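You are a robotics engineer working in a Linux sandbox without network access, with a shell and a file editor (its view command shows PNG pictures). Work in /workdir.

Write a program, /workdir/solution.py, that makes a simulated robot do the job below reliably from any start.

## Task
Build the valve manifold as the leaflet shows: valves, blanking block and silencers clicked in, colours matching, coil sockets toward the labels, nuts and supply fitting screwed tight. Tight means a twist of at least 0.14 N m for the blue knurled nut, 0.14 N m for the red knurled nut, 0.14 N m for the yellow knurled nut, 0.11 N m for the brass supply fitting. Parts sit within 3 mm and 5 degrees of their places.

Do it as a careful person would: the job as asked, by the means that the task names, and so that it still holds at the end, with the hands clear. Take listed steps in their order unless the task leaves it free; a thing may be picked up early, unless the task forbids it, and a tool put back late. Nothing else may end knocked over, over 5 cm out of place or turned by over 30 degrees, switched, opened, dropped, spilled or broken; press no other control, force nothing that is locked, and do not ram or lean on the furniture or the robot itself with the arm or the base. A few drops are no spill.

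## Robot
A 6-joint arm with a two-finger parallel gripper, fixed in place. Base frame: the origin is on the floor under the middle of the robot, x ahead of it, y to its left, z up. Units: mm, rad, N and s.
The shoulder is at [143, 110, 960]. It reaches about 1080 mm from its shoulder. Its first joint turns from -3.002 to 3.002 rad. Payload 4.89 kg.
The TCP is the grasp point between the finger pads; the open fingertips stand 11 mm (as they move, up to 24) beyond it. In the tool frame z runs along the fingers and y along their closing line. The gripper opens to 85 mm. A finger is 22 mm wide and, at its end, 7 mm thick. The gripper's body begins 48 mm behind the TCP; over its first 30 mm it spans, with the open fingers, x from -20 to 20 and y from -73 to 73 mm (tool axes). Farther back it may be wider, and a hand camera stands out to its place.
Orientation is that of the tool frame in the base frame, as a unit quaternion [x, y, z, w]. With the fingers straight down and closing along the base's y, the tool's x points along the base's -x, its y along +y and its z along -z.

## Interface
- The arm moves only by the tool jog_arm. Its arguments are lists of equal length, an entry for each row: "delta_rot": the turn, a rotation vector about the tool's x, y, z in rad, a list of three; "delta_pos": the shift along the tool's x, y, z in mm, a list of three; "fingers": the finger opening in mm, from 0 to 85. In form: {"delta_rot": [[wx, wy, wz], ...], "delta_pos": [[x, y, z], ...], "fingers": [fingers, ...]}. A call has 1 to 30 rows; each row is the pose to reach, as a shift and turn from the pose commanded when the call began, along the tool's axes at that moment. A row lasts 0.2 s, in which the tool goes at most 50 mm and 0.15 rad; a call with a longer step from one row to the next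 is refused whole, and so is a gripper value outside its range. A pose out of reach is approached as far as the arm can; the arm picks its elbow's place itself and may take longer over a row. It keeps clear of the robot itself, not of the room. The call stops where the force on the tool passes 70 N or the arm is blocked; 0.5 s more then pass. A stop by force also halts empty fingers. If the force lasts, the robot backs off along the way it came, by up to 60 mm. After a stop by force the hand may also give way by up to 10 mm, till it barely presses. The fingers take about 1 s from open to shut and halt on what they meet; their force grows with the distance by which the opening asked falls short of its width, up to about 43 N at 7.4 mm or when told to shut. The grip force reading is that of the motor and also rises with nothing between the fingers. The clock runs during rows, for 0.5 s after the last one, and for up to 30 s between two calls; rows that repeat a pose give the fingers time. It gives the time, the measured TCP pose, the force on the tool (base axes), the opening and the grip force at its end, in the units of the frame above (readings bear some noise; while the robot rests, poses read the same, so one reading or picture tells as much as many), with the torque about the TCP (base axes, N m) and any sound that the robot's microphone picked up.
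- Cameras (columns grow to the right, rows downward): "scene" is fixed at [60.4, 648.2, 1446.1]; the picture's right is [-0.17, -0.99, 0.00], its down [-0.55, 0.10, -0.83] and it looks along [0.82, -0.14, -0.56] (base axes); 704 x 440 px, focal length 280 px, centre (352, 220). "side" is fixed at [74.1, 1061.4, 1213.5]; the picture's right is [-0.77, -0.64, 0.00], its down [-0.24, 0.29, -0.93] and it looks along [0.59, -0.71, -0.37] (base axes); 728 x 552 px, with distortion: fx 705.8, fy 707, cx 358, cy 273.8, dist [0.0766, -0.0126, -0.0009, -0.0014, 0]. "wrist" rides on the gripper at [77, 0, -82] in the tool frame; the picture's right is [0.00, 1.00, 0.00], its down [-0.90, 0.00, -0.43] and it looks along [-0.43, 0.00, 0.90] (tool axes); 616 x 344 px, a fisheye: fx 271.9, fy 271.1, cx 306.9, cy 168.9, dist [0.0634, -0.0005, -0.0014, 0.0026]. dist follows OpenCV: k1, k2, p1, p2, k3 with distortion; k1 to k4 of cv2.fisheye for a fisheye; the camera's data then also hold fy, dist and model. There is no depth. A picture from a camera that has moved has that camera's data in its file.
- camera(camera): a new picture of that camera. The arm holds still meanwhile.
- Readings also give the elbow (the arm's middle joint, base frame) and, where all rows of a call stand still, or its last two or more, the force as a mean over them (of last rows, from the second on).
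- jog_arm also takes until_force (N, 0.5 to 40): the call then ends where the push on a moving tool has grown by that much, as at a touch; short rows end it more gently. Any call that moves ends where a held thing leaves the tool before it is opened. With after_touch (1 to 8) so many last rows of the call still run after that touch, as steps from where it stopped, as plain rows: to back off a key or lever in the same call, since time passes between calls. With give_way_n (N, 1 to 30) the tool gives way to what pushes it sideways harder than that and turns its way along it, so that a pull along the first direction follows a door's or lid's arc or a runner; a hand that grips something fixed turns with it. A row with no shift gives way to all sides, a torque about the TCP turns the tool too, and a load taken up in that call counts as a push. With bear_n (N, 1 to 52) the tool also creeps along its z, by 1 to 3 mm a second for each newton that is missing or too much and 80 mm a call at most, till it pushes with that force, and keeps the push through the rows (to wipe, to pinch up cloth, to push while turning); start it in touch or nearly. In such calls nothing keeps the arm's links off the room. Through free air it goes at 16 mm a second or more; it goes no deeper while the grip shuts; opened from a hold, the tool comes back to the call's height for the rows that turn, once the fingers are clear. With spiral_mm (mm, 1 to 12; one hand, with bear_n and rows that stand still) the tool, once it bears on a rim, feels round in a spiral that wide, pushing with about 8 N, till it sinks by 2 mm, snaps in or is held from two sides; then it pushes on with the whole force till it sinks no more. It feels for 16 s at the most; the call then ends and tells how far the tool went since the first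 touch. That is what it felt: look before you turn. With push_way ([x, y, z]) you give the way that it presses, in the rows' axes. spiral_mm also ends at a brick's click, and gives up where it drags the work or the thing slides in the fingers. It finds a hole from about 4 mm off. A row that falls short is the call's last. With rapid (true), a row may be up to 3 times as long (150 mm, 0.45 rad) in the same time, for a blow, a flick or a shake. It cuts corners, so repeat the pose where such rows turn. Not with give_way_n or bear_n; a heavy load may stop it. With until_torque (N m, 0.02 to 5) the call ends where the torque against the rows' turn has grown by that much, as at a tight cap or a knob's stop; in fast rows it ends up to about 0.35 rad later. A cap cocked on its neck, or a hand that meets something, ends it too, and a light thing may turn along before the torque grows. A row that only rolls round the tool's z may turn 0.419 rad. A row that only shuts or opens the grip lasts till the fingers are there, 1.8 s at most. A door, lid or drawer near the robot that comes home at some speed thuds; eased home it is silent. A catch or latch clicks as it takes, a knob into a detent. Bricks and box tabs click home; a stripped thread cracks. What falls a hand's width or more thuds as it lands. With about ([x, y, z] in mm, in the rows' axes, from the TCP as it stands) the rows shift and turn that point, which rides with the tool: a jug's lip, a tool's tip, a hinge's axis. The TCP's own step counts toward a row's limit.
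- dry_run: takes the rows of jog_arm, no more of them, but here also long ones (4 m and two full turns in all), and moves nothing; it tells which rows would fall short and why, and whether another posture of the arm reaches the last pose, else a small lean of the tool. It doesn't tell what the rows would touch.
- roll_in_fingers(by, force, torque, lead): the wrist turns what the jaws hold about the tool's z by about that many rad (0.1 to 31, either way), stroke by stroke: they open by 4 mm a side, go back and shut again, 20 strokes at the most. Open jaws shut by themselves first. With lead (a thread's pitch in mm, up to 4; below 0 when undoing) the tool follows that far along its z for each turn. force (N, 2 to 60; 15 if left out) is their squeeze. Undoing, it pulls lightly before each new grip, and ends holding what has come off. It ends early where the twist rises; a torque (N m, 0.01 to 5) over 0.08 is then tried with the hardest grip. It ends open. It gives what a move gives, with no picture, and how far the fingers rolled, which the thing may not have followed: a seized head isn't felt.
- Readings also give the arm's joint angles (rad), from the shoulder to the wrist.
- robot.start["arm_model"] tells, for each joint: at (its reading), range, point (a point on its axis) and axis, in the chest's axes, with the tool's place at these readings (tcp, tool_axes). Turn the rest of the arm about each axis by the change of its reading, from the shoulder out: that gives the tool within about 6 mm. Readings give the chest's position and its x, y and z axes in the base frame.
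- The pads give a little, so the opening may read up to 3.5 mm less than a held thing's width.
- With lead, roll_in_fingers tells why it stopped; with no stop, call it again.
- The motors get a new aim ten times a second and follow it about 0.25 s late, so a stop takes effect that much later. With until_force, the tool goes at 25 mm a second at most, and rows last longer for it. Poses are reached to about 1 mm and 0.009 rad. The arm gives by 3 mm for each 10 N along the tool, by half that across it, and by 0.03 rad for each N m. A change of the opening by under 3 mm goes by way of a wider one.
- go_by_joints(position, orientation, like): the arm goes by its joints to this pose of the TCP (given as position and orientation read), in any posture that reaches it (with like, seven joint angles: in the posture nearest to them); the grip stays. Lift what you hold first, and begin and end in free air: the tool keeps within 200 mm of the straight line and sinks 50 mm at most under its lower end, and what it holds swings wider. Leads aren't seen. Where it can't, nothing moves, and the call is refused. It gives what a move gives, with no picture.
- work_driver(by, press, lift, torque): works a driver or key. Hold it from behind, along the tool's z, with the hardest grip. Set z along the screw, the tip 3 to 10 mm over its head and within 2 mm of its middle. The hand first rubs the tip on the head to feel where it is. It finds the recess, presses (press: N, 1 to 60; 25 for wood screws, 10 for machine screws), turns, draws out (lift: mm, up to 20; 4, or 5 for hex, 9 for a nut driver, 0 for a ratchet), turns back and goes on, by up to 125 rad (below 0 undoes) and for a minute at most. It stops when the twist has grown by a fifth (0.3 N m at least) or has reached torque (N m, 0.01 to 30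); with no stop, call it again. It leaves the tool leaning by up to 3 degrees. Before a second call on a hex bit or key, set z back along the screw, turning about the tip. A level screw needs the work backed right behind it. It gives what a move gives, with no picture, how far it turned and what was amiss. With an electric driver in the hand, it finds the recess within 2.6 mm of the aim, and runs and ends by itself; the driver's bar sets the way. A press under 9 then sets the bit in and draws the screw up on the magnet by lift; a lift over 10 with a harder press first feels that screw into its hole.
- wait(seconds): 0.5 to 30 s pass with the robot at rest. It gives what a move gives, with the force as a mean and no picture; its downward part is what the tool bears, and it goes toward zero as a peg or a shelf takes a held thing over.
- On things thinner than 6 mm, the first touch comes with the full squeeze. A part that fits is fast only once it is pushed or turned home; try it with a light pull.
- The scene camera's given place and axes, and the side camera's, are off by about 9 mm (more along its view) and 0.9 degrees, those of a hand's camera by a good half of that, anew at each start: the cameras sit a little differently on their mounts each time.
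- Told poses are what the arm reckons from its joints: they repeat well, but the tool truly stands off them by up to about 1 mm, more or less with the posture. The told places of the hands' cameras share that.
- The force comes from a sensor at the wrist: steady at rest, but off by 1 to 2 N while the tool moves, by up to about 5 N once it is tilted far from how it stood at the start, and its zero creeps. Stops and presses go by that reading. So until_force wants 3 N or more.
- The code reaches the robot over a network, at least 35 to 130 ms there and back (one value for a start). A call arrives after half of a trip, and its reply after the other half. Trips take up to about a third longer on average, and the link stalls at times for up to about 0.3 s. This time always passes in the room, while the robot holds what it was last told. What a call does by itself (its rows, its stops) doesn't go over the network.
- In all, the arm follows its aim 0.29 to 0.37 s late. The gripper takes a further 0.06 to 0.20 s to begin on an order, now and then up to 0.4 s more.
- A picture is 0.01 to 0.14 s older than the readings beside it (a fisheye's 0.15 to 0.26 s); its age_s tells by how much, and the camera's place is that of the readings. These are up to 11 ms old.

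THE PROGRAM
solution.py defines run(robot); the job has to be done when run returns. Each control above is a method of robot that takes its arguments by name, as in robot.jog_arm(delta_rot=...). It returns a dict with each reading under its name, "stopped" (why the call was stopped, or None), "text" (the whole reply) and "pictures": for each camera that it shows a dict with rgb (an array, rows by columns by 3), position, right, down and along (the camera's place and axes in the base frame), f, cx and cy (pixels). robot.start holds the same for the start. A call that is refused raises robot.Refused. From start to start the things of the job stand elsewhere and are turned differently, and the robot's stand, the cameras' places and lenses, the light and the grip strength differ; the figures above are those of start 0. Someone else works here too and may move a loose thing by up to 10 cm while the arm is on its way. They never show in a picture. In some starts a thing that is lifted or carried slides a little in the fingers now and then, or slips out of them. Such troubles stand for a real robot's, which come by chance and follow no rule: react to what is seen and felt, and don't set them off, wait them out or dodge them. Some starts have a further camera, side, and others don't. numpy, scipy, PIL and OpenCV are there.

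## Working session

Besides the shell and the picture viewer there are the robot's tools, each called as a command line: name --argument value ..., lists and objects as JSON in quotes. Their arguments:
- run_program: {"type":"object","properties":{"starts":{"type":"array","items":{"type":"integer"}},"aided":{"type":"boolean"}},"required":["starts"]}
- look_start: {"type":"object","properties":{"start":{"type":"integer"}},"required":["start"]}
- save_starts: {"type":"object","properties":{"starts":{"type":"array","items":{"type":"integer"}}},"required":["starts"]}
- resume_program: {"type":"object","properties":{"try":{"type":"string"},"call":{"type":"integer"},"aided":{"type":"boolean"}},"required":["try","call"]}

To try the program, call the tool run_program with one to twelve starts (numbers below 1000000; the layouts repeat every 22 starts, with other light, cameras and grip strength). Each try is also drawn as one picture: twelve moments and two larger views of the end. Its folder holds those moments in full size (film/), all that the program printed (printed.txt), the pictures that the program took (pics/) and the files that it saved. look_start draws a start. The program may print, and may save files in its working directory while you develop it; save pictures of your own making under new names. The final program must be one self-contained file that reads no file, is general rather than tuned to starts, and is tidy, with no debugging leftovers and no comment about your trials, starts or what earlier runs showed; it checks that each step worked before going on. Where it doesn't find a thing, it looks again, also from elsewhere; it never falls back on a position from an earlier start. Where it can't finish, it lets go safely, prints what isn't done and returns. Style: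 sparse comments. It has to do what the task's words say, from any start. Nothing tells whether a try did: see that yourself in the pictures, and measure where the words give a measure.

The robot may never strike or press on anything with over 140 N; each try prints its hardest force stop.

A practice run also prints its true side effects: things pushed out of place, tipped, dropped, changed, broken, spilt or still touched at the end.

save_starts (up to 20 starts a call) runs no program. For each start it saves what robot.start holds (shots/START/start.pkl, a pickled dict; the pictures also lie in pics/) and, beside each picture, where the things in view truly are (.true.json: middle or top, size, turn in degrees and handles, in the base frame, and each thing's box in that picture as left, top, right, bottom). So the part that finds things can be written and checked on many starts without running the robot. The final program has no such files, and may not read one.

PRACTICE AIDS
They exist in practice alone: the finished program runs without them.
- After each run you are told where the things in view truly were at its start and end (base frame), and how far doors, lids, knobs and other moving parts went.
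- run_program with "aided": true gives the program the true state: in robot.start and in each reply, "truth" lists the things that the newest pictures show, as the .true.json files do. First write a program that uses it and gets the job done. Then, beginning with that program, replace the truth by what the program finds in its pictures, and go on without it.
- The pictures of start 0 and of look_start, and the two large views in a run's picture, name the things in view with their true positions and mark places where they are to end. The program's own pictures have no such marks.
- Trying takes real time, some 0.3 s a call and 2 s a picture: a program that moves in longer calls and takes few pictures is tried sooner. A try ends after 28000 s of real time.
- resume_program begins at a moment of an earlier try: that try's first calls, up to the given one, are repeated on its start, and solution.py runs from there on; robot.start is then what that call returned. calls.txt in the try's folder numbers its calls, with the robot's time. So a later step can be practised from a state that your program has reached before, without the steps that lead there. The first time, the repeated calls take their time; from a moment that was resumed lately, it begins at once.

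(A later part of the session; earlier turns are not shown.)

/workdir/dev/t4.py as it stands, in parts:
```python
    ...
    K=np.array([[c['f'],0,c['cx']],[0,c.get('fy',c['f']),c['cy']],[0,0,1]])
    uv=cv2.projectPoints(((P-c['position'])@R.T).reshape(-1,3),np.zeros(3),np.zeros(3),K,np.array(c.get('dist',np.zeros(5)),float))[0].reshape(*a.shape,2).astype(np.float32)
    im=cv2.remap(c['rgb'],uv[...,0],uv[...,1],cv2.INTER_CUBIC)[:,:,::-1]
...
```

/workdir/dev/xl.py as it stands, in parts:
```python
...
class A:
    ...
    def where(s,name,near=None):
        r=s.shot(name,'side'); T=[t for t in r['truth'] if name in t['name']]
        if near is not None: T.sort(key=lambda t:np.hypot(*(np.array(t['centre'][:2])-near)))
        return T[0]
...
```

View /workdir/v/a.png

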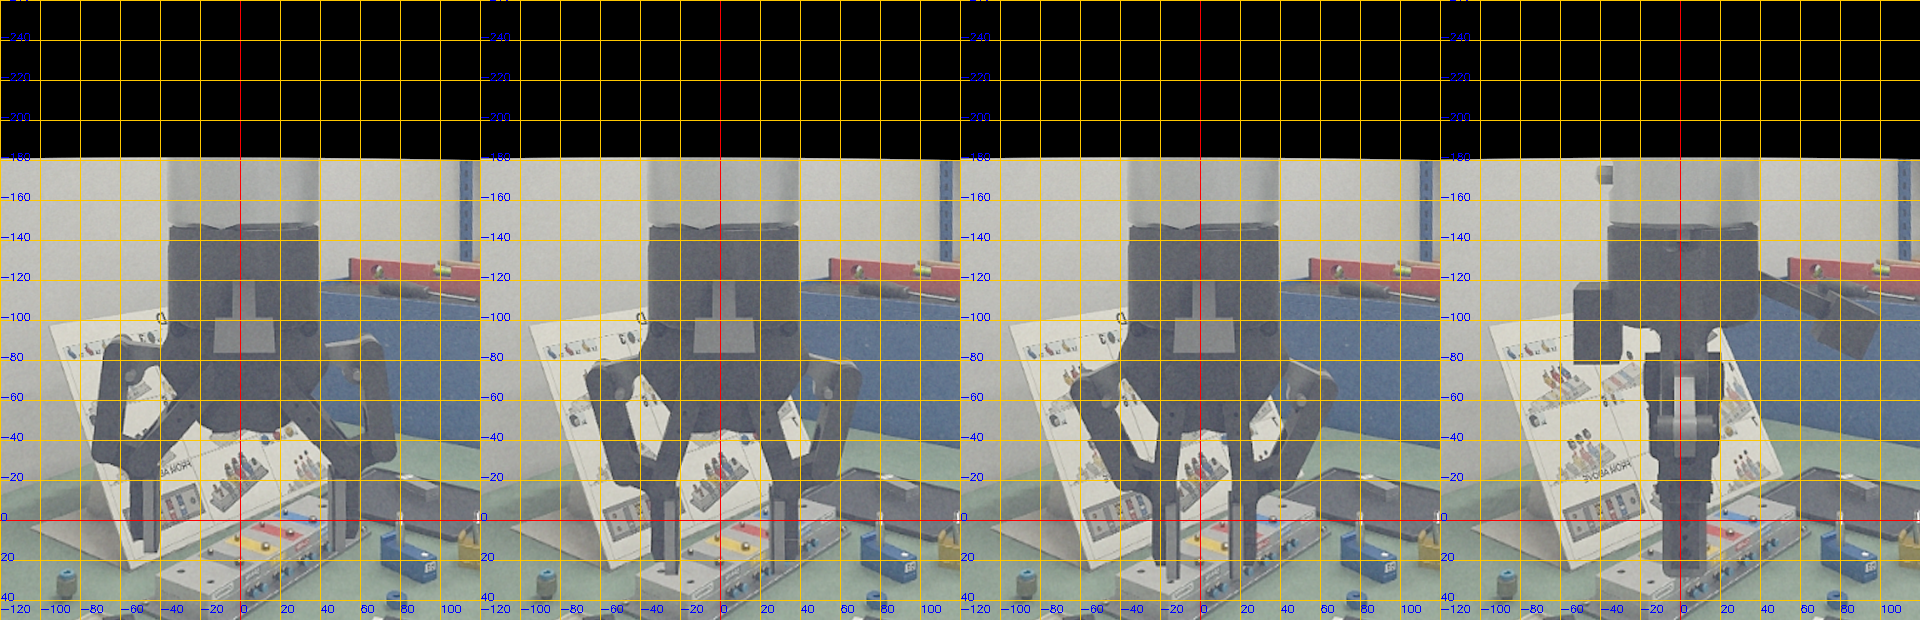

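```bash
cd /workdir; mkdir -p src; cat > src/a_shapes.py <<'E'
"""Builds the valve manifold: supply fitting, valves, blanking block, silencers, coils, nuts.

Things are found by fitting solid models to the hand camera's pictures. Poses are 4 x 4
matrices in mm. A part's frame has its origin under its foot, z up and -y toward the labels.
"""
import itertools

import cv2
import numpy as np
from scipy.optimize import least_squares
from scipy.spatial.transform import Rotation

TABLE = 740.0
UP = np.array([0.0, 0.0, 1.0])


class Failed(Exception):
    """A step that did not work."""


# ---------------------------------------------------------------- geometry

def frame(at=(0, 0, 0), turn=(0, 0, 0)):
    T = np.eye(4)
    T[:3, :3] = Rotation.from_rotvec(turn).as_matrix()
    T[:3, 3] = at
    return T


def turned(x=0.0, y=0.0, z=0.0):
    return frame(turn=np.radians([x, y, z]))


def shifted(T, by):
    T = T.copy()
    T[..., :3, 3] += by
    return T


def inverse(T):
    return np.linalg.inv(T)


def carry(T, points):
    return points @ np.swapaxes(T[..., :3, :3], -1, -2) + (T[..., None, :3, 3] if T.ndim > 2 else T[:3, 3])


def norm(v):
    return np.linalg.norm(v, axis=-1)


def unit(v):
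    return v / (norm(v)[..., None] + 1e-12)


def angle(a, b):
    return np.degrees(np.arccos(np.clip((unit(a) * unit(b)).sum(-1), -1, 1)))


def turn_between(A, B):
    return Rotation.from_matrix(A[:3, :3].T @ B[:3, :3]).as_rotvec()


HAND_DOWN = turned(y=180)


# ---------------------------------------------------------------- solid models

(GREEN, RED, YELLOW, BLUE, CYAN, BRONZE, BRASS, BLACK, GREY, WHITE, CREAM, METAL) = range(12)


def box(width, length, z0, z1, paint, x=0.0, y=0.0):
    return False, (x, y, (z0 + z1) / 2), (width / 2, length / 2, (z1 - z0) / 2), paint


def rod(radius, z0, z1, paint, x=0.0, y=0.0):
    return True, (x, y, (z0 + z1) / 2), (radius, radius, (z1 - z0) / 2), paint


class Shape:
    """A union of boxes and upright cylinders. Very thin ones stand for marks and holes."""

    def __init__(self, solids, spacing=3.0):
        self.solids = [(r, np.array(c, float), np.array(h, float), p) for r, c, h, p in solids]
        self.bodies = [s for s in self.solids if s[2].min() > 0.2]
        self.low = np.min([c - h for _, c, h, _ in self.bodies], 0)
        self.high = np.max([c + h for _, c, h, _ in self.bodies], 0)
        self.middle = (self.low + self.high) / 2
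        self.radius = norm(self.high - self.low) / 2
        self.spacing = spacing
        lines = [line for s in self.solids for line in self._edges(*s[:3])]
        self.edge, self.tangent = (np.vstack(v) for v in zip(*lines))

    def _line(self, a, b):
        n = int(max(1, round(norm(b - a) / self.spacing)))
        return a + np.outer((np.arange(n) + 0.5) / n, b - a), np.tile(unit(b - a), (n, 1))

    def _edges(self, is_round, c, h):
        sides = [(-1, 1) if v > 0.2 else (0,) for v in h]
        if is_round:
            a = np.linspace(0, 2 * np.pi, int(max(12, 8 * h[0] / self.spacing)), endpoint=False)
            ring = np.c_[np.cos(a), np.sin(a), 0 * a]
            for s in sides[2]:
                yield c + ring * h + s * h * UP, np.cross(UP, ring)
            return
        for k in np.flatnonzero(h > 0.2):
            for s in itertools.product(*[(0,) if i == k else sides[i] for i in range(3)]):
                along = h * np.eye(3)[k]
                yield self._line(c + s * h - along, c + s * h + along)

    def outline(self, eye):
        """The edge points seen from an eye in the shape's frame, and their directions."""
        lines = [(self.edge, self.tangent)]
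        for is_round, c, h, _ in self.bodies:
            d = eye - c
            if is_round and np.hypot(d[0], d[1]) > h[0]:
                for side in (-1, 1):
                    a = np.arctan2(d[1], d[0]) + side * np.arccos(h[0] / np.hypot(d[0], d[1]))
                    p = c + h * [np.cos(a), np.sin(a), 0]
                    lines.append(self._line(p - h * UP, p + h * UP))
        points, tangents = (np.vstack(v) for v in zip(*lines))
        seen = ~self.hides(points, eye)
        return points[seen], tangents[seen]

    @staticmethod
    def _entry(is_round, c, h, origin, ray):
        o = origin - c
        ray = np.where(abs(ray) < 1e-7, 1e-7, ray)
        spans = [((-h[k] - o[..., k]) / ray[..., k], (h[k] - o[..., k]) / ray[..., k])
                 for k in ((2,) if is_round else (0, 1, 2))]
        near, far = 0.0, np.inf
        for a, b in spans:
            near, far = np.maximum(near, np.minimum(a, b)), np.minimum(far, np.maximum(a, b))
        if is_round:
            a = ray[..., 0] ** 2 + ray[..., 1] ** 2
            b = o[..., 0] * ray[..., 0] + o[..., 1] * ray[..., 1]
            root = np.sqrt(np.maximum(b * b - a * (o[..., 0] ** 2 + o[..., 1] ** 2 - h[0] ** 2), 0))
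            near, far = np.maximum(near, (-b - root) / a), np.minimum(far, (-b + root) / a)
        return np.where(far > near, near, np.inf)

    def cast(self, origin, ray):
        """The distance to the shape along each ray, and the paint met (-1 for none)."""
        depth, paints = np.inf, -1
        for is_round, c, h, paint in self.solids:
            t = self._entry(is_round, c, h, origin, ray)
            paints = np.where(t < depth, paint, paints)
            depth = np.minimum(depth, t)
        return depth, paints

    def hides(self, points, eye):
        hidden = np.zeros(points.shape[:-1], bool)
        for is_round, c, h, _ in self.bodies:
            hidden |= self._entry(is_round, c, h - 0.15, points, eye - points) < 1
        return hidden

    def distance(self, points):
        least = np.inf
        for is_round, c, h, _ in self.bodies:
            q = abs(points - c)
            if is_round:
                q = np.stack([np.hypot(q[..., 0], q[..., 1]) - h[0], q[..., 2] - h[2]], -1)
            else:
                q = q - h
            least = np.minimum(least, norm(np.maximum(q, 0)) + np.minimum(q.max(-1), 0))
        return least


def tray(width, length, paint):
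    rims = [box(3, length, 0, 10, paint, x=s * (width - 3) / 2) for s in (-1, 1)]
    rims += [box(width, 3, 0, 10, paint, y=s * (length - 3) / 2) for s in (-1, 1)]
    return Shape([box(width - 6, length - 6, 0, 4, paint)] + rims, 10)


DECK = 36.0
STATION = {BLUE: -72.0, RED: -24.0, YELLOW: 24.0, GREY: 72.0}
SUPPLY = (-124.0, 0.0)
EXHAUSTS = ((122.0, 20.0), (122.0, -20.0))
STEM_Y = 12.0
DECK_MARKS = ([box(23, 62, DECK, DECK + 0.1, paint, x) for paint, x in STATION.items()]
              + [rod(6.2, DECK, DECK + 0.1, METAL, *SUPPLY)]
              + [rod(4.2, DECK, DECK + 0.1, METAL, *hole) for hole in EXHAUSTS])
MANIFOLD_TOP = Shape([box(290, 72, DECK - 0.5, DECK, METAL)] + DECK_MARKS, 4)
MANIFOLD = Shape([box(290, 72, 6, DECK, METAL), box(320, 100, 0, 6, METAL)] + DECK_MARKS
                 + [box(27, 16, 10, 22, METAL, x, -43) for x in STATION.values()]
                 + [rod(r, DECK, DECK + 6, METAL, x, y)
                    for x in STATION.values() for r, y in ((5, -20), (3, 20))], 8)
E
cat > src/b_arm.py <<'E'


# ---------------------------------------------------------------- the arm

CAMERA_AT = np.array([77.0, 0.0, -82.0])
CAMERA_ALONG = np.array([-0.4305, 0.0, 0.9026])


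def fingertip(opening):
    """How far the fingertips stand beyond the TCP."""
    return 24 - 13 * (max(opening - 12, 0) / 73) ** 2.3


def grid(xs, ys, zs, radius):
    return [(x, y, z, radius) for x in xs for y in ys for z in zs]


def chain(a, b, radius, gap):
    n = int(np.ceil(norm(np.subtract(b, a)) / gap)) + 1
    return [(*p, radius) for p in np.linspace(a, b, n)]


def hand_balls(opening):
    """The hand as balls (x, y, z, radius) in the tool frame."""
    y, z = opening / 2, fingertip(opening)
    half = grid(np.linspace(-11, 11, 7), (y, y + 3.5, y + 7), (z,), 0)
    half += grid((-7.5, -2.5, 2.5, 7.5), (y + 3.5,), z - np.array([3.5, 8, 13, 19, 25, 32]), 3.5)
    half += grid((-7, 0, 7), (y + 10,), z - np.array([9, 15, 22, 30]), 4)
    half += grid((-6, 6), (y + 10, y + 18, y + 26), (z - 45,), 9)
    for x in (-5, 5):
        half += chain((x, y + 26, z - 45), (x, 58, z - 92), 11, 12)
    for x in (-11, 11):
        half += chain((x, y + 6, z - 48), (x, 14, -60), 9, 12)
    balls = half + [(x, -y, z, r) for x, y, z, r in half]
    balls += grid((-10, 10), (-24, -8, 8, 24), (-58, -74, -90), 11)
    balls += chain((0, 0, -120), (0, 0, -200), 42, 20)
    balls += grid((-42,), (-6, 6), (-90, -108), 17)
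    balls += grid((78, 88), (-6, 6), (-93, -105), 14) + chain((45, 0, -124), (75, 0, -112), 10, 12)
    return np.array(balls)


def hand_outline(opening):
    """What of the hand its camera sees, as a shape in the tool frame."""
    y, z = opening / 2, fingertip(opening)
    solids = [box(42, 80, -100, -47, BLACK)]
    for s in (-1, 1):
        solids += [box(23, 8, z - 38, z + 0.5, BLACK, y=s * (y + 3.7)),
                   box(23, 9, z - 38, z - 3, BLACK, y=s * (y + 11)),
                   box(30, 36, z - 60, z - 33, BLACK, y=s * (y + 18)),
                   box(40, 62, z - 100, z - 47, BLACK, y=s * (y / 2 + 35))]
    return Shape(solids, 30)


class Kinematics:
    """The arm's inverse kinematics in its elbow-up posture, from its given model."""

    def __init__(self, start):
        model = start['arm_model']
        point = np.array(model['point']) + start['chest position']
        axis = np.array(model['axis'])
        self.base = point[0]
        self.upper = norm(np.cross(point[3] - point[1], axis[1]))
        self.fore = norm(np.cross(point[4] - point[3], axis[1]))
        wrist = point[5] + axis[5] * ((point[6] - point[5]) @ axis[5])
        self.aside = (wrist - self.base) @ axis[1]
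        self.link = norm(np.cross(wrist - point[4], axis[1]))
        self.tool = norm(np.array(model['tcp']) + start['chest position'] - wrist)
        self.limits = np.array(model['range'])

    def posture(self, at, along):
        """For tool places and directions: ease of reach, the tool's x at zero roll, links as balls."""
        wrist = at - self.tool * along
        d = wrist - self.base
        swing = np.arctan2(d[:, 1], d[:, 0]) - np.arcsin(np.minimum(self.aside / norm(d[:, :2]), 1))
        out = np.c_[np.cos(swing), np.sin(swing), 0 * swing]
        across = np.cross(UP, out)
        zero = np.cross(across, along)
        knuckle = wrist + self.link * unit(zero)
        r, z = ((knuckle - self.base) * out).sum(1), (knuckle - self.base)[:, 2]
        span = np.hypot(r, z)
        bend = np.arccos(np.clip((span ** 2 - self.upper ** 2 - self.fore ** 2)
                                 / (2 * self.upper * self.fore), -1, 1))
        lean = np.arctan2(r, z) - np.arctan2(self.fore * np.sin(bend), self.upper + self.fore * np.cos(bend))
        ease = np.min([bend - 0.25, 2.6 - bend, norm(zero) - 0.45, self.limits[0, 1] - 0.05 - abs(swing),
                       1.15 - np.arcsin(np.clip(abs(unit(zero)[:, 2]), 0, 1))], 0)
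        elbow = self.base + self.upper * (out * np.sin(lean)[:, None] + UP * np.cos(lean)[:, None])
        end = knuckle - self.aside * across
        centres = [wrist, wrist - 25 * unit(zero), (wrist + knuckle) / 2, knuckle, (knuckle + end) / 2]
        centres += [end + (elbow - end) * t for t in np.linspace(0, 1, 7)]
        return ease, unit(zero), np.stack(centres, 1)

    def check(self, poses):
        """For tool poses: ease of reach (below zero: out of reach), the last joint's roll, the links."""
        ease, zero, links = self.posture(poses[:, :3, 3], poses[:, :3, 2])
        roll = np.arctan2(-(zero * poses[:, :3, 1]).sum(1), (zero * poses[:, :3, 0]).sum(1))
        return np.minimum(ease, self.limits[6, 1] - 0.06 - abs(roll)), roll, links

    def sweep(self, A, B, t, t_turn):
        """Poses between two, on an arc about the base, with the last joint kept in its range."""
        a, b = A[:3, 3] - self.base, B[:3, 3] - self.base
        ends = np.array([[norm(v[:2]), np.arctan2(v[1], v[0]), v[2]] for v in (a, b)])
        r, w, z = (ends[0] + np.outer(t, ends[1] - ends[0])).T
        at = self.base + np.c_[r * np.cos(w), r * np.sin(w), z]
        along = unit(A[:3, 2] + np.outer(t_turn, B[:3, 2] - A[:3, 2]))
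        rolls = self.check(np.array([A, B]))[1]
        roll = (rolls[0] + t_turn * (rolls[1] - rolls[0]))[:, None]
        zero = self.posture(at, along)[1]
        x = zero * np.cos(roll) + np.cross(along, zero) * np.sin(roll)
        poses = np.tile(np.eye(4), (len(t), 1, 1))
        poses[:, :3] = np.stack([x, np.cross(along, x), along, at], -1)
        return poses


def line(A, B, step=45.0, turn=0.13):
    """The poses of a straight move, without the first."""
    w = turn_between(A, B)
    n = int(max(1, np.ceil(norm(B[:3, 3] - A[:3, 3]) / step), np.ceil(norm(w) / turn)))
    return [shifted(A @ frame(turn=w * t), (B[:3, 3] - A[:3, 3]) * t) for t in np.arange(1, n + 1) / n]


class Arm:
    """The robot's controls, in the frame in which the hand camera's places are told."""

    def __init__(self, robot):
        self.robot = robot
        self.kinematics = Kinematics(robot.start)
        self.reading = robot.start
        self.opening = float(min(85, robot.start['grip_width']))
        self.offsets = []
        self.offset = np.zeros(3)
        self.aim = None
        self.sounds = ''

    @property
    def pose(self):
        turn = Rotation.from_quat(self.reading['orientation']).as_rotvec()
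        return frame(np.array(self.reading['position']) + self.offset, turn)

    @property
    def width(self):
        return self.reading['grip_width']

    def note(self, reply):
        self.reading = reply
        self.sounds += ' ' + str(reply.get('heard', ''))
        return reply['stopped']

    def jog(self, poses, openings=None, **options):
        """One call along the poses. Returns why it stopped, if it did."""
        origin = self.pose if self.aim is None else self.aim
        if openings is None:
            openings = [self.opening] * len(poses)
        self.opening = openings[-1]
        rows = [inverse(origin) @ T for T in poses]
        stopped = self.note(self.robot.jog_arm(
            delta_rot=[Rotation.from_matrix(r[:3, :3]).as_rotvec().tolist() for r in rows],
            delta_pos=[r[:3, 3].tolist() for r in rows], fingers=[float(v) for v in openings], **options))
        self.aim = None
        return stopped

    def follow(self, poses, settle=2):
        poses = list(poses) + [poses[-1]] * settle
        while poses:
            start = self.pose if self.aim is None else self.aim
            n = 1
            while n < min(30, len(poses)) and norm(turn_between(start, poses[n])) < 2.9:
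                n += 1
            stopped = self.jog(poses[:n])
            if stopped:
                raise Failed('a move stopped: ' + stopped)
            self.aim = poses[n - 1] if n < len(poses) else None
            poses = poses[n:]
        
    def move(self, T, step=45.0, settle=2):
        self.follow(line(self.pose, T, step), settle)

    def feel(self, by, force, step=2.0):
        """A straight move that ends at a touch. Tells whether it touched."""
        step = max(step, norm(by) / 29)
        return bool(self.jog(line(self.pose, shifted(self.pose, by), step), until_force=force))

    def grip(self, *openings):
        self.jog([self.pose] * len(openings), list(openings))

    def picture(self):
        picture = self.robot.camera(camera='wrist')['pictures']['wrist']
        told = np.array(self.reading['position']) + self.pose[:3, :3] @ CAMERA_AT
        self.offsets.append(picture['position'] - told)
        self.offset = np.mean(self.offsets[-6:], 0)
        return picture
E
cat > src/c_view.py <<'E'


# ---------------------------------------------------------------- pictures

class View:
    """A picture with its camera. mount corrects the told camera pose."""

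    def __init__(self, picture, mount=np.zeros(6), hand=None, opening=85.0):
        self.rgb = np.asarray(picture['rgb'])
        self.size = np.array(self.rgb.shape[1::-1])
        self.focal = np.array([picture['f'], picture.get('fy', picture['f'])])
        self.centre = np.array([picture['cx'], picture['cy']])
        self.fisheye = picture.get('model') == 'fisheye'
        k = picture.get('dist', np.zeros(5))
        self.bulge = np.r_[k[3], k[2], k[1], k[0], 1] if self.fisheye else np.r_[k[1], k[0], 1]
        axes = np.array([picture['right'], picture['down'], picture['along']]).T
        self.told = frame(picture['position'], Rotation.from_matrix(axes).as_rotvec())
        self.hand, self.opening = hand, opening
        self.smooth = cv2.GaussianBlur(self.rgb.astype(np.float32), (0, 0), 0.7)
        self.remount(mount)

    def remount(self, mount):
        self.pose = self.told @ frame(mount[:3], mount[3:])
        self.eye = self.pose[:3, 3]
        self._clear = None

    def project(self, points):
        q = (points - self.eye) @ self.pose[:3, :3]
        r = np.hypot(q[..., 0], q[..., 1]) + 1e-9
        t = np.arctan2(r, q[..., 2]) if self.fisheye else r / np.maximum(q[..., 2], 1e-3)
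        return q[..., :2] * (t * np.polyval(self.bulge, t * t) / r)[..., None] * self.focal + self.centre

    def rays(self, pixels):
        m = (pixels - self.centre) / self.focal
        t = r = norm(m) + 1e-9
        for _ in range(6):
            t = r / np.polyval(self.bulge, t * t)
        t = t if self.fisheye else np.arctan(t)
        return np.concatenate([m * (np.sin(t) / r)[..., None], np.cos(t)[..., None]], -1) @ self.pose[:3, :3].T

    def on_level(self, pixels, z):
        rays = self.rays(pixels)
        return self.eye + rays * ((z - self.eye[2]) / np.minimum(rays[..., 2], -1e-3))[..., None]

    @property
    def pixels(self):
        return np.dstack(np.meshgrid(np.arange(self.size[0]), np.arange(self.size[1]))).astype(float)

    @property
    def clear(self):
        """Where the picture is not taken up by the hand or by the lens's rim."""
        if self._clear is None:
            pixels = self.pixels
            self._clear = (norm(pixels - self.centre) < 1.17 * self.focal[0]) | (not self.fisheye)
            if self.hand is not None:
                to_tool = inverse(self.hand)
                lower = slice(self.size[1] // 2, None)
                rays = self.rays(pixels[lower]) @ to_tool[:3, :3].T
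                self._clear[lower] &= hand_outline(self.opening).cast(carry(to_tool, self.eye), rays)[1] < 0
            self._clear[[0, 1, -2, -1]] = self._clear[:, [0, 1, -2, -1]] = False
        return self._clear

    def read(self, image, pixels):
        """The nearest values; outside the picture, those of its border."""
        at = np.clip(np.rint(pixels), 0, self.size - 1).astype(int)
        return image[at[..., 1], at[..., 0]]


def edges(view, shape, T, reach, others=()):
    """Matches a model's edge points with the picture's edges, within reach pixels across them.

    Gives the points, their normals in the picture, the matched pixels and the edges' strength.
    """
    points, tangents = shape.outline(carry(inverse(T), view.eye))
    world = carry(T, points)
    pixels = view.project(world)
    along = view.project(carry(T, points + 0.2 * tangents)) - pixels
    seen = view.read(view.clear, pixels) & (norm(along) > 0.02)
    for other in others:
        back = inverse(other.pose)
        seen &= ~other.shape.hides(carry(back, world + unit(view.eye - world)), carry(back, view.eye))
    points, pixels, normals = points[seen], pixels[seen], unit(along[seen])[:, ::-1] * [-1, 1]
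    if not len(points):
        return points, normals, pixels, np.zeros(0)
    steps = np.arange(-reach - 1, reach + 1.01, 0.5)
    at = (pixels[:, None] + steps[:, None] * normals[:, None]).astype(np.float32)
    profile = np.sqrt(cv2.remap(view.smooth, at[..., 0], at[..., 1], cv2.INTER_LINEAR,
                                borderMode=cv2.BORDER_REPLICATE))
    slope, steps = norm(profile[:, 2:] - profile[:, :-2]), steps[1:-1]
    inner = slope[:, 1:-1]
    merit = np.where((inner >= slope[:, :-2]) & (inner > slope[:, 2:]), inner, 0)
    best = (merit * np.exp(-(steps[1:-1] / reach) ** 2)).argmax(1)
    row = np.arange(len(best))
    before, peak, after = (slope[row, best + k] for k in range(3))
    found = steps[best + 1] + np.clip(0.25 * (before - after) / (before - 2 * peak + after - 1e-9), -0.5, 0.5)
    return points, normals, pixels + found[:, None] * normals, merit[row, best]


def find_stripes(view):
    """Poses of the manifold from its row of blue, red and yellow stripes, the likeliest first."""
    hue, saturation, value = cv2.split(cv2.cvtColor(view.rgb, cv2.COLOR_RGB2HSV))
    vivid = (saturation > 75) & (value > 45) & view.clear
    patches = []
    for mask in ((hue > 98) & (hue < 120), (hue > 165) | (hue < 7), (hue > 15) & (hue < 34)):
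        count, labels = cv2.connectedComponents((mask & vivid).astype(np.uint8))
        found = []
        for k in np.flatnonzero(np.bincount(labels.ravel())[1:] >= 8) + 1:
            points = view.on_level(np.argwhere(labels == k)[:, ::-1].astype(float), TABLE + DECK)[:, :2]
            (x, y), sides, _ = cv2.minAreaRect(points.astype(np.float32))
            if 35 < max(sides) < 100 and 8 < min(sides) < 50:
                found.append((np.array([x, y]), abs(max(sides) - 62) + abs(min(sides) - 23)))
        patches.append(found)
    options = []
    for (blue, a), (red, b), (yellow, c) in itertools.product(*patches):
        flaw = abs(norm(yellow - blue) - 96) + 2 * norm((blue + yellow) / 2 - red)
        if flaw < 30:
            x = unit(yellow - blue)
            T = frame([*((blue + red + yellow) / 3 - STATION[RED] * x), TABLE], UP * np.arctan2(x[1], x[0]))
            options.append((flaw + (a + b + c) / 3, T))
    return sorted(options, key=lambda option: option[0])


def calibrate(views, T):
    """Fits the hand camera's mount and the manifold's pose to views from several sides."""
    spread = np.array([8, 8, 8, 0.015, 0.015, 0.015])

    def pose(x):
        return T @ frame([x[6], x[7], 0], UP * x[8])

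    def solve(x, matches, scale):
        def misfit(x):
            errors = [x[:6] / spread]
            for view, (points, normals, pixels) in matches:
                view.remount(x[:6])
                errors.append(((view.project(carry(pose(x), points)) - pixels) * normals).sum(1))
            return np.concatenate(errors)
        result = least_squares(misfit, x, loss='soft_l1' if scale > 2 else 'cauchy', f_scale=scale,
                               x_scale=np.r_[spread, 8, 8, 0.02])
        return result.x, misfit(result.x)[6:]

    marks = np.array([(STATION[paint], y, DECK) for paint in (BLUE, YELLOW) for y in (-30, 30)] * 2)
    matches = []
    for view in views:
        for _, seen in find_stripes(view)[:1]:
            if norm(seen[:3, 3] - T[:3, 3]) < 40:
                matches.append((view, (marks, np.repeat(np.eye(2), 4, 0), view.project(carry(seen, marks)))))
    if len(matches) < 2:
        raise Failed('the manifold was seen too seldom')
    x, errors = solve(np.zeros(9), matches, 3)
    for reach in (6, 4, 3, 2, 2):
        matches = []
        for view in views:
            view.remount(x[:6])
            points, normals, pixels, strength = edges(view, MANIFOLD_TOP, pose(x), reach)
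            good = (strength > 0.4) & (norm(carry(pose(x), points) - view.eye) < 420)
            matches.append((view, (points[good], normals[good], pixels[good])))
        x, errors = solve(x, matches, reach / 4)
    if len(errors) < 400 or np.median(abs(errors)) > 0.6:
        raise Failed('the manifold does not fit its pictures')
    return x[:6], pose(x), np.median(abs(errors))
E
cat > dev/t5.py <<'E'
import pickle,json,glob
exec(''.join(open(f).read() for f in sorted(glob.glob('src/[abc]_*.py'))))
for s in range(22):
    d=pickle.load(open(f'shots/{s}/start.pkl','rb')); K=Kinematics(d)
    o=[]
    for c,p in d['pictures'].items():
        f=find_stripes(View(p))
        o.append((c,[(round(a),T[:2,3].round().tolist(),round(np.degrees(np.arctan2(T[1,0],T[0,0])))) for a,T in f[:2]]))
    print(s,o)
print(K.__dict__)
T=frame(d['position'],Rotation.from_quat(d['orientation']).as_rotvec()); print(K.check(T[None])[:2],d['joint angles'])
S=pickle.load(open('runs/004_start17/shots.pkl','rb'))
V=[View(S[i]['pic'],hand=frame(S[i]['p'],Rotation.from_matrix(S[i]['R']).as_rotvec())) for i in (1,3,5)]
import time;t=time.time()
print(calibrate(V,find_stripes(V[1])[0][1]),time.time()-t)
E
python3 dev/t5.py
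```

```text
0 [('scene', [(8, [683.0, 348.0], -91)]), ('wrist', [(7, [700.0, 345.0], -90)]), ('side', [(7, [680.0, 357.0], -91)])]
1 [('scene', [(27, [744.0, 347.0], -94)]), ('wrist', [(18, [755.0, 327.0], -93)]), ('side', [(9, [740.0, 326.0], -90)])]
2 [('scene', [(20, [713.0, 230.0], -94)]), ('wrist', [(13, [692.0, 220.0], -90)]), ('side', [(7, [683.0, 232.0], -90)])]
3 [('scene', [(16, [694.0, 237.0], -90)]), ('wrist', [(36, [699.0, 288.0], -82)]), ('side', [])]
4 [('scene', [(21, [849.0, 219.0], -95)]), ('wrist', []), ('side', [(7, [844.0, 250.0], -90)])]
5 [('scene', [(13, [685.0, 334.0], -88)]), ('wrist', [(6, [704.0, 336.0], -90)]), ('side', [(19, [683.0, 316.0], -93)])]
6 [('scene', [(6, [806.0, 286.0], -90)]), ('wrist', [(4, [786.0, 288.0], -90)]), ('side', [(4, [790.0, 289.0], -90)])]
7 [('scene', [(8, [690.0, 342.0], -90)]), ('wrist', []), ('side', [(6, [695.0, 342.0], -90)])]
8 [('scene', [(7, [646.0, 240.0], -90)]), ('wrist', [(2, [644.0, 238.0], -90)]), ('side', [(13, [632.0, 216.0], -90)])]
9 [('scene', [(5, [680.0, 274.0], -90)]), ('wrist', [(3, [689.0, 288.0], -89)]), ('side', [(3, [695.0, 280.0], -90)])]
10 [('scene', [(5, [738.0, 345.0], -91)]), ('wrist', [(8, [742.0, 339.0], -89)]), ('side', [(8, [727.0, 320.0], -89)])]
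11 [('scene', [(5, [466.0, -590.0], -134)]), ('wrist', [(8, [441.0, -604.0], -135)]), ('side', [(6, [450.0, -590.0], -136)])]
12 [('scene', [(4, [738.0, 261.0], -90)]), ('wrist', [(5, [744.0, 281.0], -90)]), ('side', [(6, [747.0, 291.0], -91)])]
13 [('scene', [(6, [723.0, 238.0], -89)]), ('wrist', [(3, [686.0, 232.0], -90)]), ('side', [(9, [693.0, 219.0], -90)])]
14 [('scene', [(7, [779.0, 243.0], -89)]), ('wrist', [(9, [776.0, 242.0], -90)]), ('side', [(5, [793.0, 225.0], -90)])]
15 [('scene', [(8, [700.0, 374.0], -90)]), ('wrist', [(7, [690.0, 379.0], -90)]), ('side', [(29, [706.0, 389.0], -95)])]
16 [('scene', [(4, [840.0, 193.0], -90)]), ('wrist', []), ('side', [(8, [835.0, 168.0], -90)])]
17 [('scene', [(4, [647.0, 241.0], -89)]), ('wrist', [(8, [644.0, 229.0], -90)]), ('side', [(5, [648.0, 243.0], -91)])]
18 [('scene', [(9, [757.0, -135.0], -136)]), ('wrist', [(6, [715.0, -120.0], -135)]), ('side', [(14, [711.0, -125.0], -133)])]
19 [('scene', [(4, [698.0, -294.0], -136)]), ('wrist', [(8, [701.0, -306.0], -135)]), ('side', [(5, [688.0, -291.0], -135)])]
20 [('scene', [(5, [649.0, 279.0], -92)]), ('wrist', [(4, [641.0, 282.0], -91)]), ('side', [(4, [643.0, 276.0], -90)])]
21 [('scene', [(15, [632.0, 267.0], -92)]), ('wrist', [(5, [653.0, 293.0], -90)]), ('side', [(3, [641.0, 288.0], -90)])]
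{'base': array([ 60.1,   0. , 960. ]), 'upper': np.float64(425.0072912735616), 'fore': np.float64(392.012953023146), 'aside': np.float64(133.98264999999998), 'link': np.float64(100.02974491296854), 'tool': np.float64(242.06002316288235), 'limits': array([[-2.96706,  2.96706],
       [-1.65806,  1.95477],
       [ 0.     ,  0.     ],
       [ 0.03491,  2.86234],
       [-1.15192,  4.76475],
       [-2.96706,  2.96706],
       [-3.05433,  3.05433]])}
(array([0.55]), array([-0.31971121])) [-0.319, -0.003, 0.0, 1.777, 1.773, 1.571, -0.319]
(array([ 2.35460198e+00,  1.92744009e+00, -8.46799581e+00,  3.86682557e-03,
        6.90192906e-03,  4.11144430e-03]), array([[-5.39629309e-03,  9.99985440e-01,  0.00000000e+00,
         6.44489664e+02],
       [-9.99985440e-01, -5.39629309e-03,  0.00000000e+00,
         2.35770249e+02],
       [ 0.00000000e+00,  0.00000000e+00,  1.00000000e+00,
         7.40000000e+02],
       [ 0.00000000e+00,  0.00000000e+00,  0.00000000e+00,
         1.00000000e+00]]), np.float64(0.24570572426747805)) 0.8438844680786133
```

```bash
cd /workdir && ls -la . src dev runs && cat src/a_shapes.py
```

```text
.:
total 56
drwxr-xr-x  9 agent agent 4096 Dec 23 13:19 .
drwxr-xr-x 22 root  root  4096 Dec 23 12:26 ..
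drwxr-xr-x  2 agent agent 4096 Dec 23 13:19 dev
-rw-r--r--  1 agent agent  618 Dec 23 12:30 mont.py
drwxr-xr-x  2 agent agent 4096 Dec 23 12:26 pics
drwxr-xr-x 12 agent agent 4096 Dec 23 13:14 runs
drwxr-xr-x 24 agent agent 4096 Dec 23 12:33 shots
-rw-r--r--  1 agent agent 3589 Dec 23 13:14 solution.py
drwxr-xr-x  2 agent agent 4096 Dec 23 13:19 src
drwxr-xr-x  3 agent agent 4096 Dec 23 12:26 start0
-rw-r--r--  1 agent agent  217 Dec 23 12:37 sv.py
-rw-r--r--  1 agent agent  632 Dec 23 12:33 tt.py
drwxr-xr-x  2 agent agent 4096 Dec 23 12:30 v

dev:
total 56
drwxr-xr-x 2 agent agent 4096 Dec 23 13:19 .
drwxr-xr-x 9 agent agent 4096 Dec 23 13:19 ..
-rw-r--r-- 1 agent agent 1643 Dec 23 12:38 ba.py
-rw-r--r-- 1 agent agent 1597 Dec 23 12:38 geo.py
-rw-r--r-- 1 agent agent  684 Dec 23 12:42 man17.pkl
-rw-r--r-- 1 agent agent 5642 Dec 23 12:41 meas.py
-rw-r--r-- 1 agent agent  575 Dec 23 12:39 t1.py
-rw-r--r-- 1 agent agent 1310 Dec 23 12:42 t2.py
-rw-r--r-- 1 agent agent 2268 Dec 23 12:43 t3.py
-rw-r--r-- 1 agent agent 1111 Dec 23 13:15 t4.py
-rw-r--r-- 1 agent agent  787 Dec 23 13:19 t5.py
-rw-r--r-- 1 agent agent 2746 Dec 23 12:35 x0.py
-rw-r--r-- 1 agent agent 3182 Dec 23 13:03 xl.py

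runs:
total 48
drwxr-xr-x 12 agent agent 4096 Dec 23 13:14 .
drwxr-xr-x  9 agent agent 4096 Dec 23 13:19 ..
drwxr-xr-x  3 agent agent 4096 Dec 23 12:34 003_start17
drwxr-xr-x  4 agent agent 4096 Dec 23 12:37 004_start17
drwxr-xr-x  4 agent agent 4096 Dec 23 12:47 005_start17
drwxr-xr-x  4 agent agent 4096 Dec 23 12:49 006_start17
drwxr-xr-x  4 agent agent 4096 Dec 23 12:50 007_start17
drwxr-xr-x  4 agent agent 4096 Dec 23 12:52 008_start17
drwxr-xr-x  4 agent agent 4096 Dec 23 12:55 009_start17
drwxr-xr-x  4 agent agent 4096 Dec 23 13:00 010_start17
drwxr-xr-x  4 agent agent 4096 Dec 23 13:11 011_start17
drwxr-xr-x  4 agent agent 4096 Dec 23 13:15 012_start17

src:
total 36
drwxr-xr-x 2 agent agent 4096 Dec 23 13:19 .
drwxr-xr-x 9 agent agent 4096 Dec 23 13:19 ..
-rw-r--r-- 1 agent agent 6996 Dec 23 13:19 a_shapes.py
-rw-r--r-- 1 agent agent 8575 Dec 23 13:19 b_arm.py
-rw-r--r-- 1 agent agent 7963 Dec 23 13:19 c_view.py
"""Builds the valve manifold: supply fitting, valves, blanking block, silencers, coils, nuts.

Things are found by fitting solid models to the hand camera's pictures. Poses are 4 x 4
matrices in mm. A part's frame has its origin under its foot, z up and -y toward the labels.
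"""
import itertools

import cv2
import numpy as np
from scipy.optimize import least_squares
from scipy.spatial.transform import Rotation

TABLE = 740.0
UP = np.array([0.0, 0.0, 1.0])


class Failed(Exception):
    """A step that did not work."""


# ---------------------------------------------------------------- geometry

def frame(at=(0, 0, 0), turn=(0, 0, 0)):
    T = np.eye(4)
    T[:3, :3] = Rotation.from_rotvec(turn).as_matrix()
    T[:3, 3] = at
    return T


def turned(x=0.0, y=0.0, z=0.0):
    return frame(turn=np.radians([x, y, z]))


def shifted(T, by):
    T = T.copy()
    T[..., :3, 3] += by
    return T


def inverse(T):
    return np.linalg.inv(T)


def carry(T, points):
    return points @ np.swapaxes(T[..., :3, :3], -1, -2) + (T[..., None, :3, 3] if T.ndim > 2 else T[:3, 3])


def norm(v):
    return np.linalg.norm(v, axis=-1)


def unit(v):
    return v / (norm(v)[..., None] + 1e-12)


def angle(a, b):
    return np.degrees(np.arccos(np.clip((unit(a) * unit(b)).sum(-1), -1, 1)))


def turn_between(A, B):
    return Rotation.from_matrix(A[:3, :3].T @ B[:3, :3]).as_rotvec()


HAND_DOWN = turned(y=180)


# ---------------------------------------------------------------- solid models

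(GREEN, RED, YELLOW, BLUE, CYAN, BRONZE, BRASS, BLACK, GREY, WHITE, CREAM, METAL) = range(12)


def box(width, length, z0, z1, paint, x=0.0, y=0.0):
    return False, (x, y, (z0 + z1) / 2), (width / 2, length / 2, (z1 - z0) / 2), paint


def rod(radius, z0, z1, paint, x=0.0, y=0.0):
    return True, (x, y, (z0 + z1) / 2), (radius, radius, (z1 - z0) / 2), paint


class Shape:
    """A union of boxes and upright cylinders. Very thin ones stand for marks and holes."""

    def __init__(self, solids, spacing=3.0):
        self.solids = [(r, np.array(c, float), np.array(h, float), p) for r, c, h, p in solids]
        self.bodies = [s for s in self.solids if s[2].min() > 0.2]
        self.low = np.min([c - h for _, c, h, _ in self.bodies], 0)
        self.high = np.max([c + h for _, c, h, _ in self.bodies], 0)
        self.middle = (self.low + self.high) / 2
        self.radius = norm(self.high - self.low) / 2
        self.spacing = spacing
        lines = [line for s in self.solids for line in self._edges(*s[:3])]
        self.edge, self.tangent = (np.vstack(v) for v in zip(*lines))

    def _line(self, a, b):
        n = int(max(1, round(norm(b - a) / self.spacing)))
        return a + np.outer((np.arange(n) + 0.5) / n, b - a), np.tile(unit(b - a), (n, 1))

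    def _edges(self, is_round, c, h):
        sides = [(-1, 1) if v > 0.2 else (0,) for v in h]
        if is_round:
            a = np.linspace(0, 2 * np.pi, int(max(12, 8 * h[0] / self.spacing)), endpoint=False)
            ring = np.c_[np.cos(a), np.sin(a), 0 * a]
            for s in sides[2]:
                yield c + ring * h + s * h * UP, np.cross(UP, ring)
            return
        for k in np.flatnonzero(h > 0.2):
            for s in itertools.product(*[(0,) if i == k else sides[i] for i in range(3)]):
                along = h * np.eye(3)[k]
                yield self._line(c + s * h - along, c + s * h + along)

    def outline(self, eye):
        """The edge points seen from an eye in the shape's frame, and their directions."""
        lines = [(self.edge, self.tangent)]
        for is_round, c, h, _ in self.bodies:
            d = eye - c
            if is_round and np.hypot(d[0], d[1]) > h[0]:
                for side in (-1, 1):
                    a = np.arctan2(d[1], d[0]) + side * np.arccos(h[0] / np.hypot(d[0], d[1]))
                    p = c + h * [np.cos(a), np.sin(a), 0]
                    lines.append(self._line(p - h * UP, p + h * UP))
        points, tangents = (np.vstack(v) for v in zip(*lines))
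        seen = ~self.hides(points, eye)
        return points[seen], tangents[seen]

    @staticmethod
    def _entry(is_round, c, h, origin, ray):
        o = origin - c
        ray = np.where(abs(ray) < 1e-7, 1e-7, ray)
        spans = [((-h[k] - o[..., k]) / ray[..., k], (h[k] - o[..., k]) / ray[..., k])
                 for k in ((2,) if is_round else (0, 1, 2))]
        near, far = 0.0, np.inf
        for a, b in spans:
            near, far = np.maximum(near, np.minimum(a, b)), np.minimum(far, np.maximum(a, b))
        if is_round:
            a = ray[..., 0] ** 2 + ray[..., 1] ** 2
            b = o[..., 0] * ray[..., 0] + o[..., 1] * ray[..., 1]
            root = np.sqrt(np.maximum(b * b - a * (o[..., 0] ** 2 + o[..., 1] ** 2 - h[0] ** 2), 0))
            near, far = np.maximum(near, (-b - root) / a), np.minimum(far, (-b + root) / a)
        return np.where(far > near, near, np.inf)

    def cast(self, origin, ray):
        """The distance to the shape along each ray, and the paint met (-1 for none)."""
        depth, paints = np.inf, -1
        for is_round, c, h, paint in self.solids:
            t = self._entry(is_round, c, h, origin, ray)
            paints = np.where(t < depth, paint, paints)
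            depth = np.minimum(depth, t)
        return depth, paints

    def hides(self, points, eye):
        hidden = np.zeros(points.shape[:-1], bool)
        for is_round, c, h, _ in self.bodies:
            hidden |= self._entry(is_round, c, h - 0.15, points, eye - points) < 1
        return hidden

    def distance(self, points):
        least = np.inf
        for is_round, c, h, _ in self.bodies:
            q = abs(points - c)
            if is_round:
                q = np.stack([np.hypot(q[..., 0], q[..., 1]) - h[0], q[..., 2] - h[2]], -1)
            else:
                q = q - h
            least = np.minimum(least, norm(np.maximum(q, 0)) + np.minimum(q.max(-1), 0))
        return least


def tray(width, length, paint):
    rims = [box(3, length, 0, 10, paint, x=s * (width - 3) / 2) for s in (-1, 1)]
    rims += [box(width, 3, 0, 10, paint, y=s * (length - 3) / 2) for s in (-1, 1)]
    return Shape([box(width - 6, length - 6, 0, 4, paint)] + rims, 10)


DECK = 36.0
STATION = {BLUE: -72.0, RED: -24.0, YELLOW: 24.0, GREY: 72.0}
SUPPLY = (-124.0, 0.0)
EXHAUSTS = ((122.0, 20.0), (122.0, -20.0))
STEM_Y = 12.0
DECK_MARKS = ([box(23, 62, DECK, DECK + 0.1, paint, x) for paint, x in STATION.items()]
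              + [rod(6.2, DECK, DECK + 0.1, METAL, *SUPPLY)]
              + [rod(4.2, DECK, DECK + 0.1, METAL, *hole) for hole in EXHAUSTS])
MANIFOLD_TOP = Shape([box(290, 72, DECK - 0.5, DECK, METAL)] + DECK_MARKS, 4)
MANIFOLD = Shape([box(290, 72, 6, DECK, METAL), box(320, 100, 0, 6, METAL)] + DECK_MARKS
                 + [box(27, 16, 10, 22, METAL, x, -43) for x in STATION.values()]
                 + [rod(r, DECK, DECK + 6, METAL, x, y)
                    for x in STATION.values() for r, y in ((5, -20), (3, 20))], 8)
```

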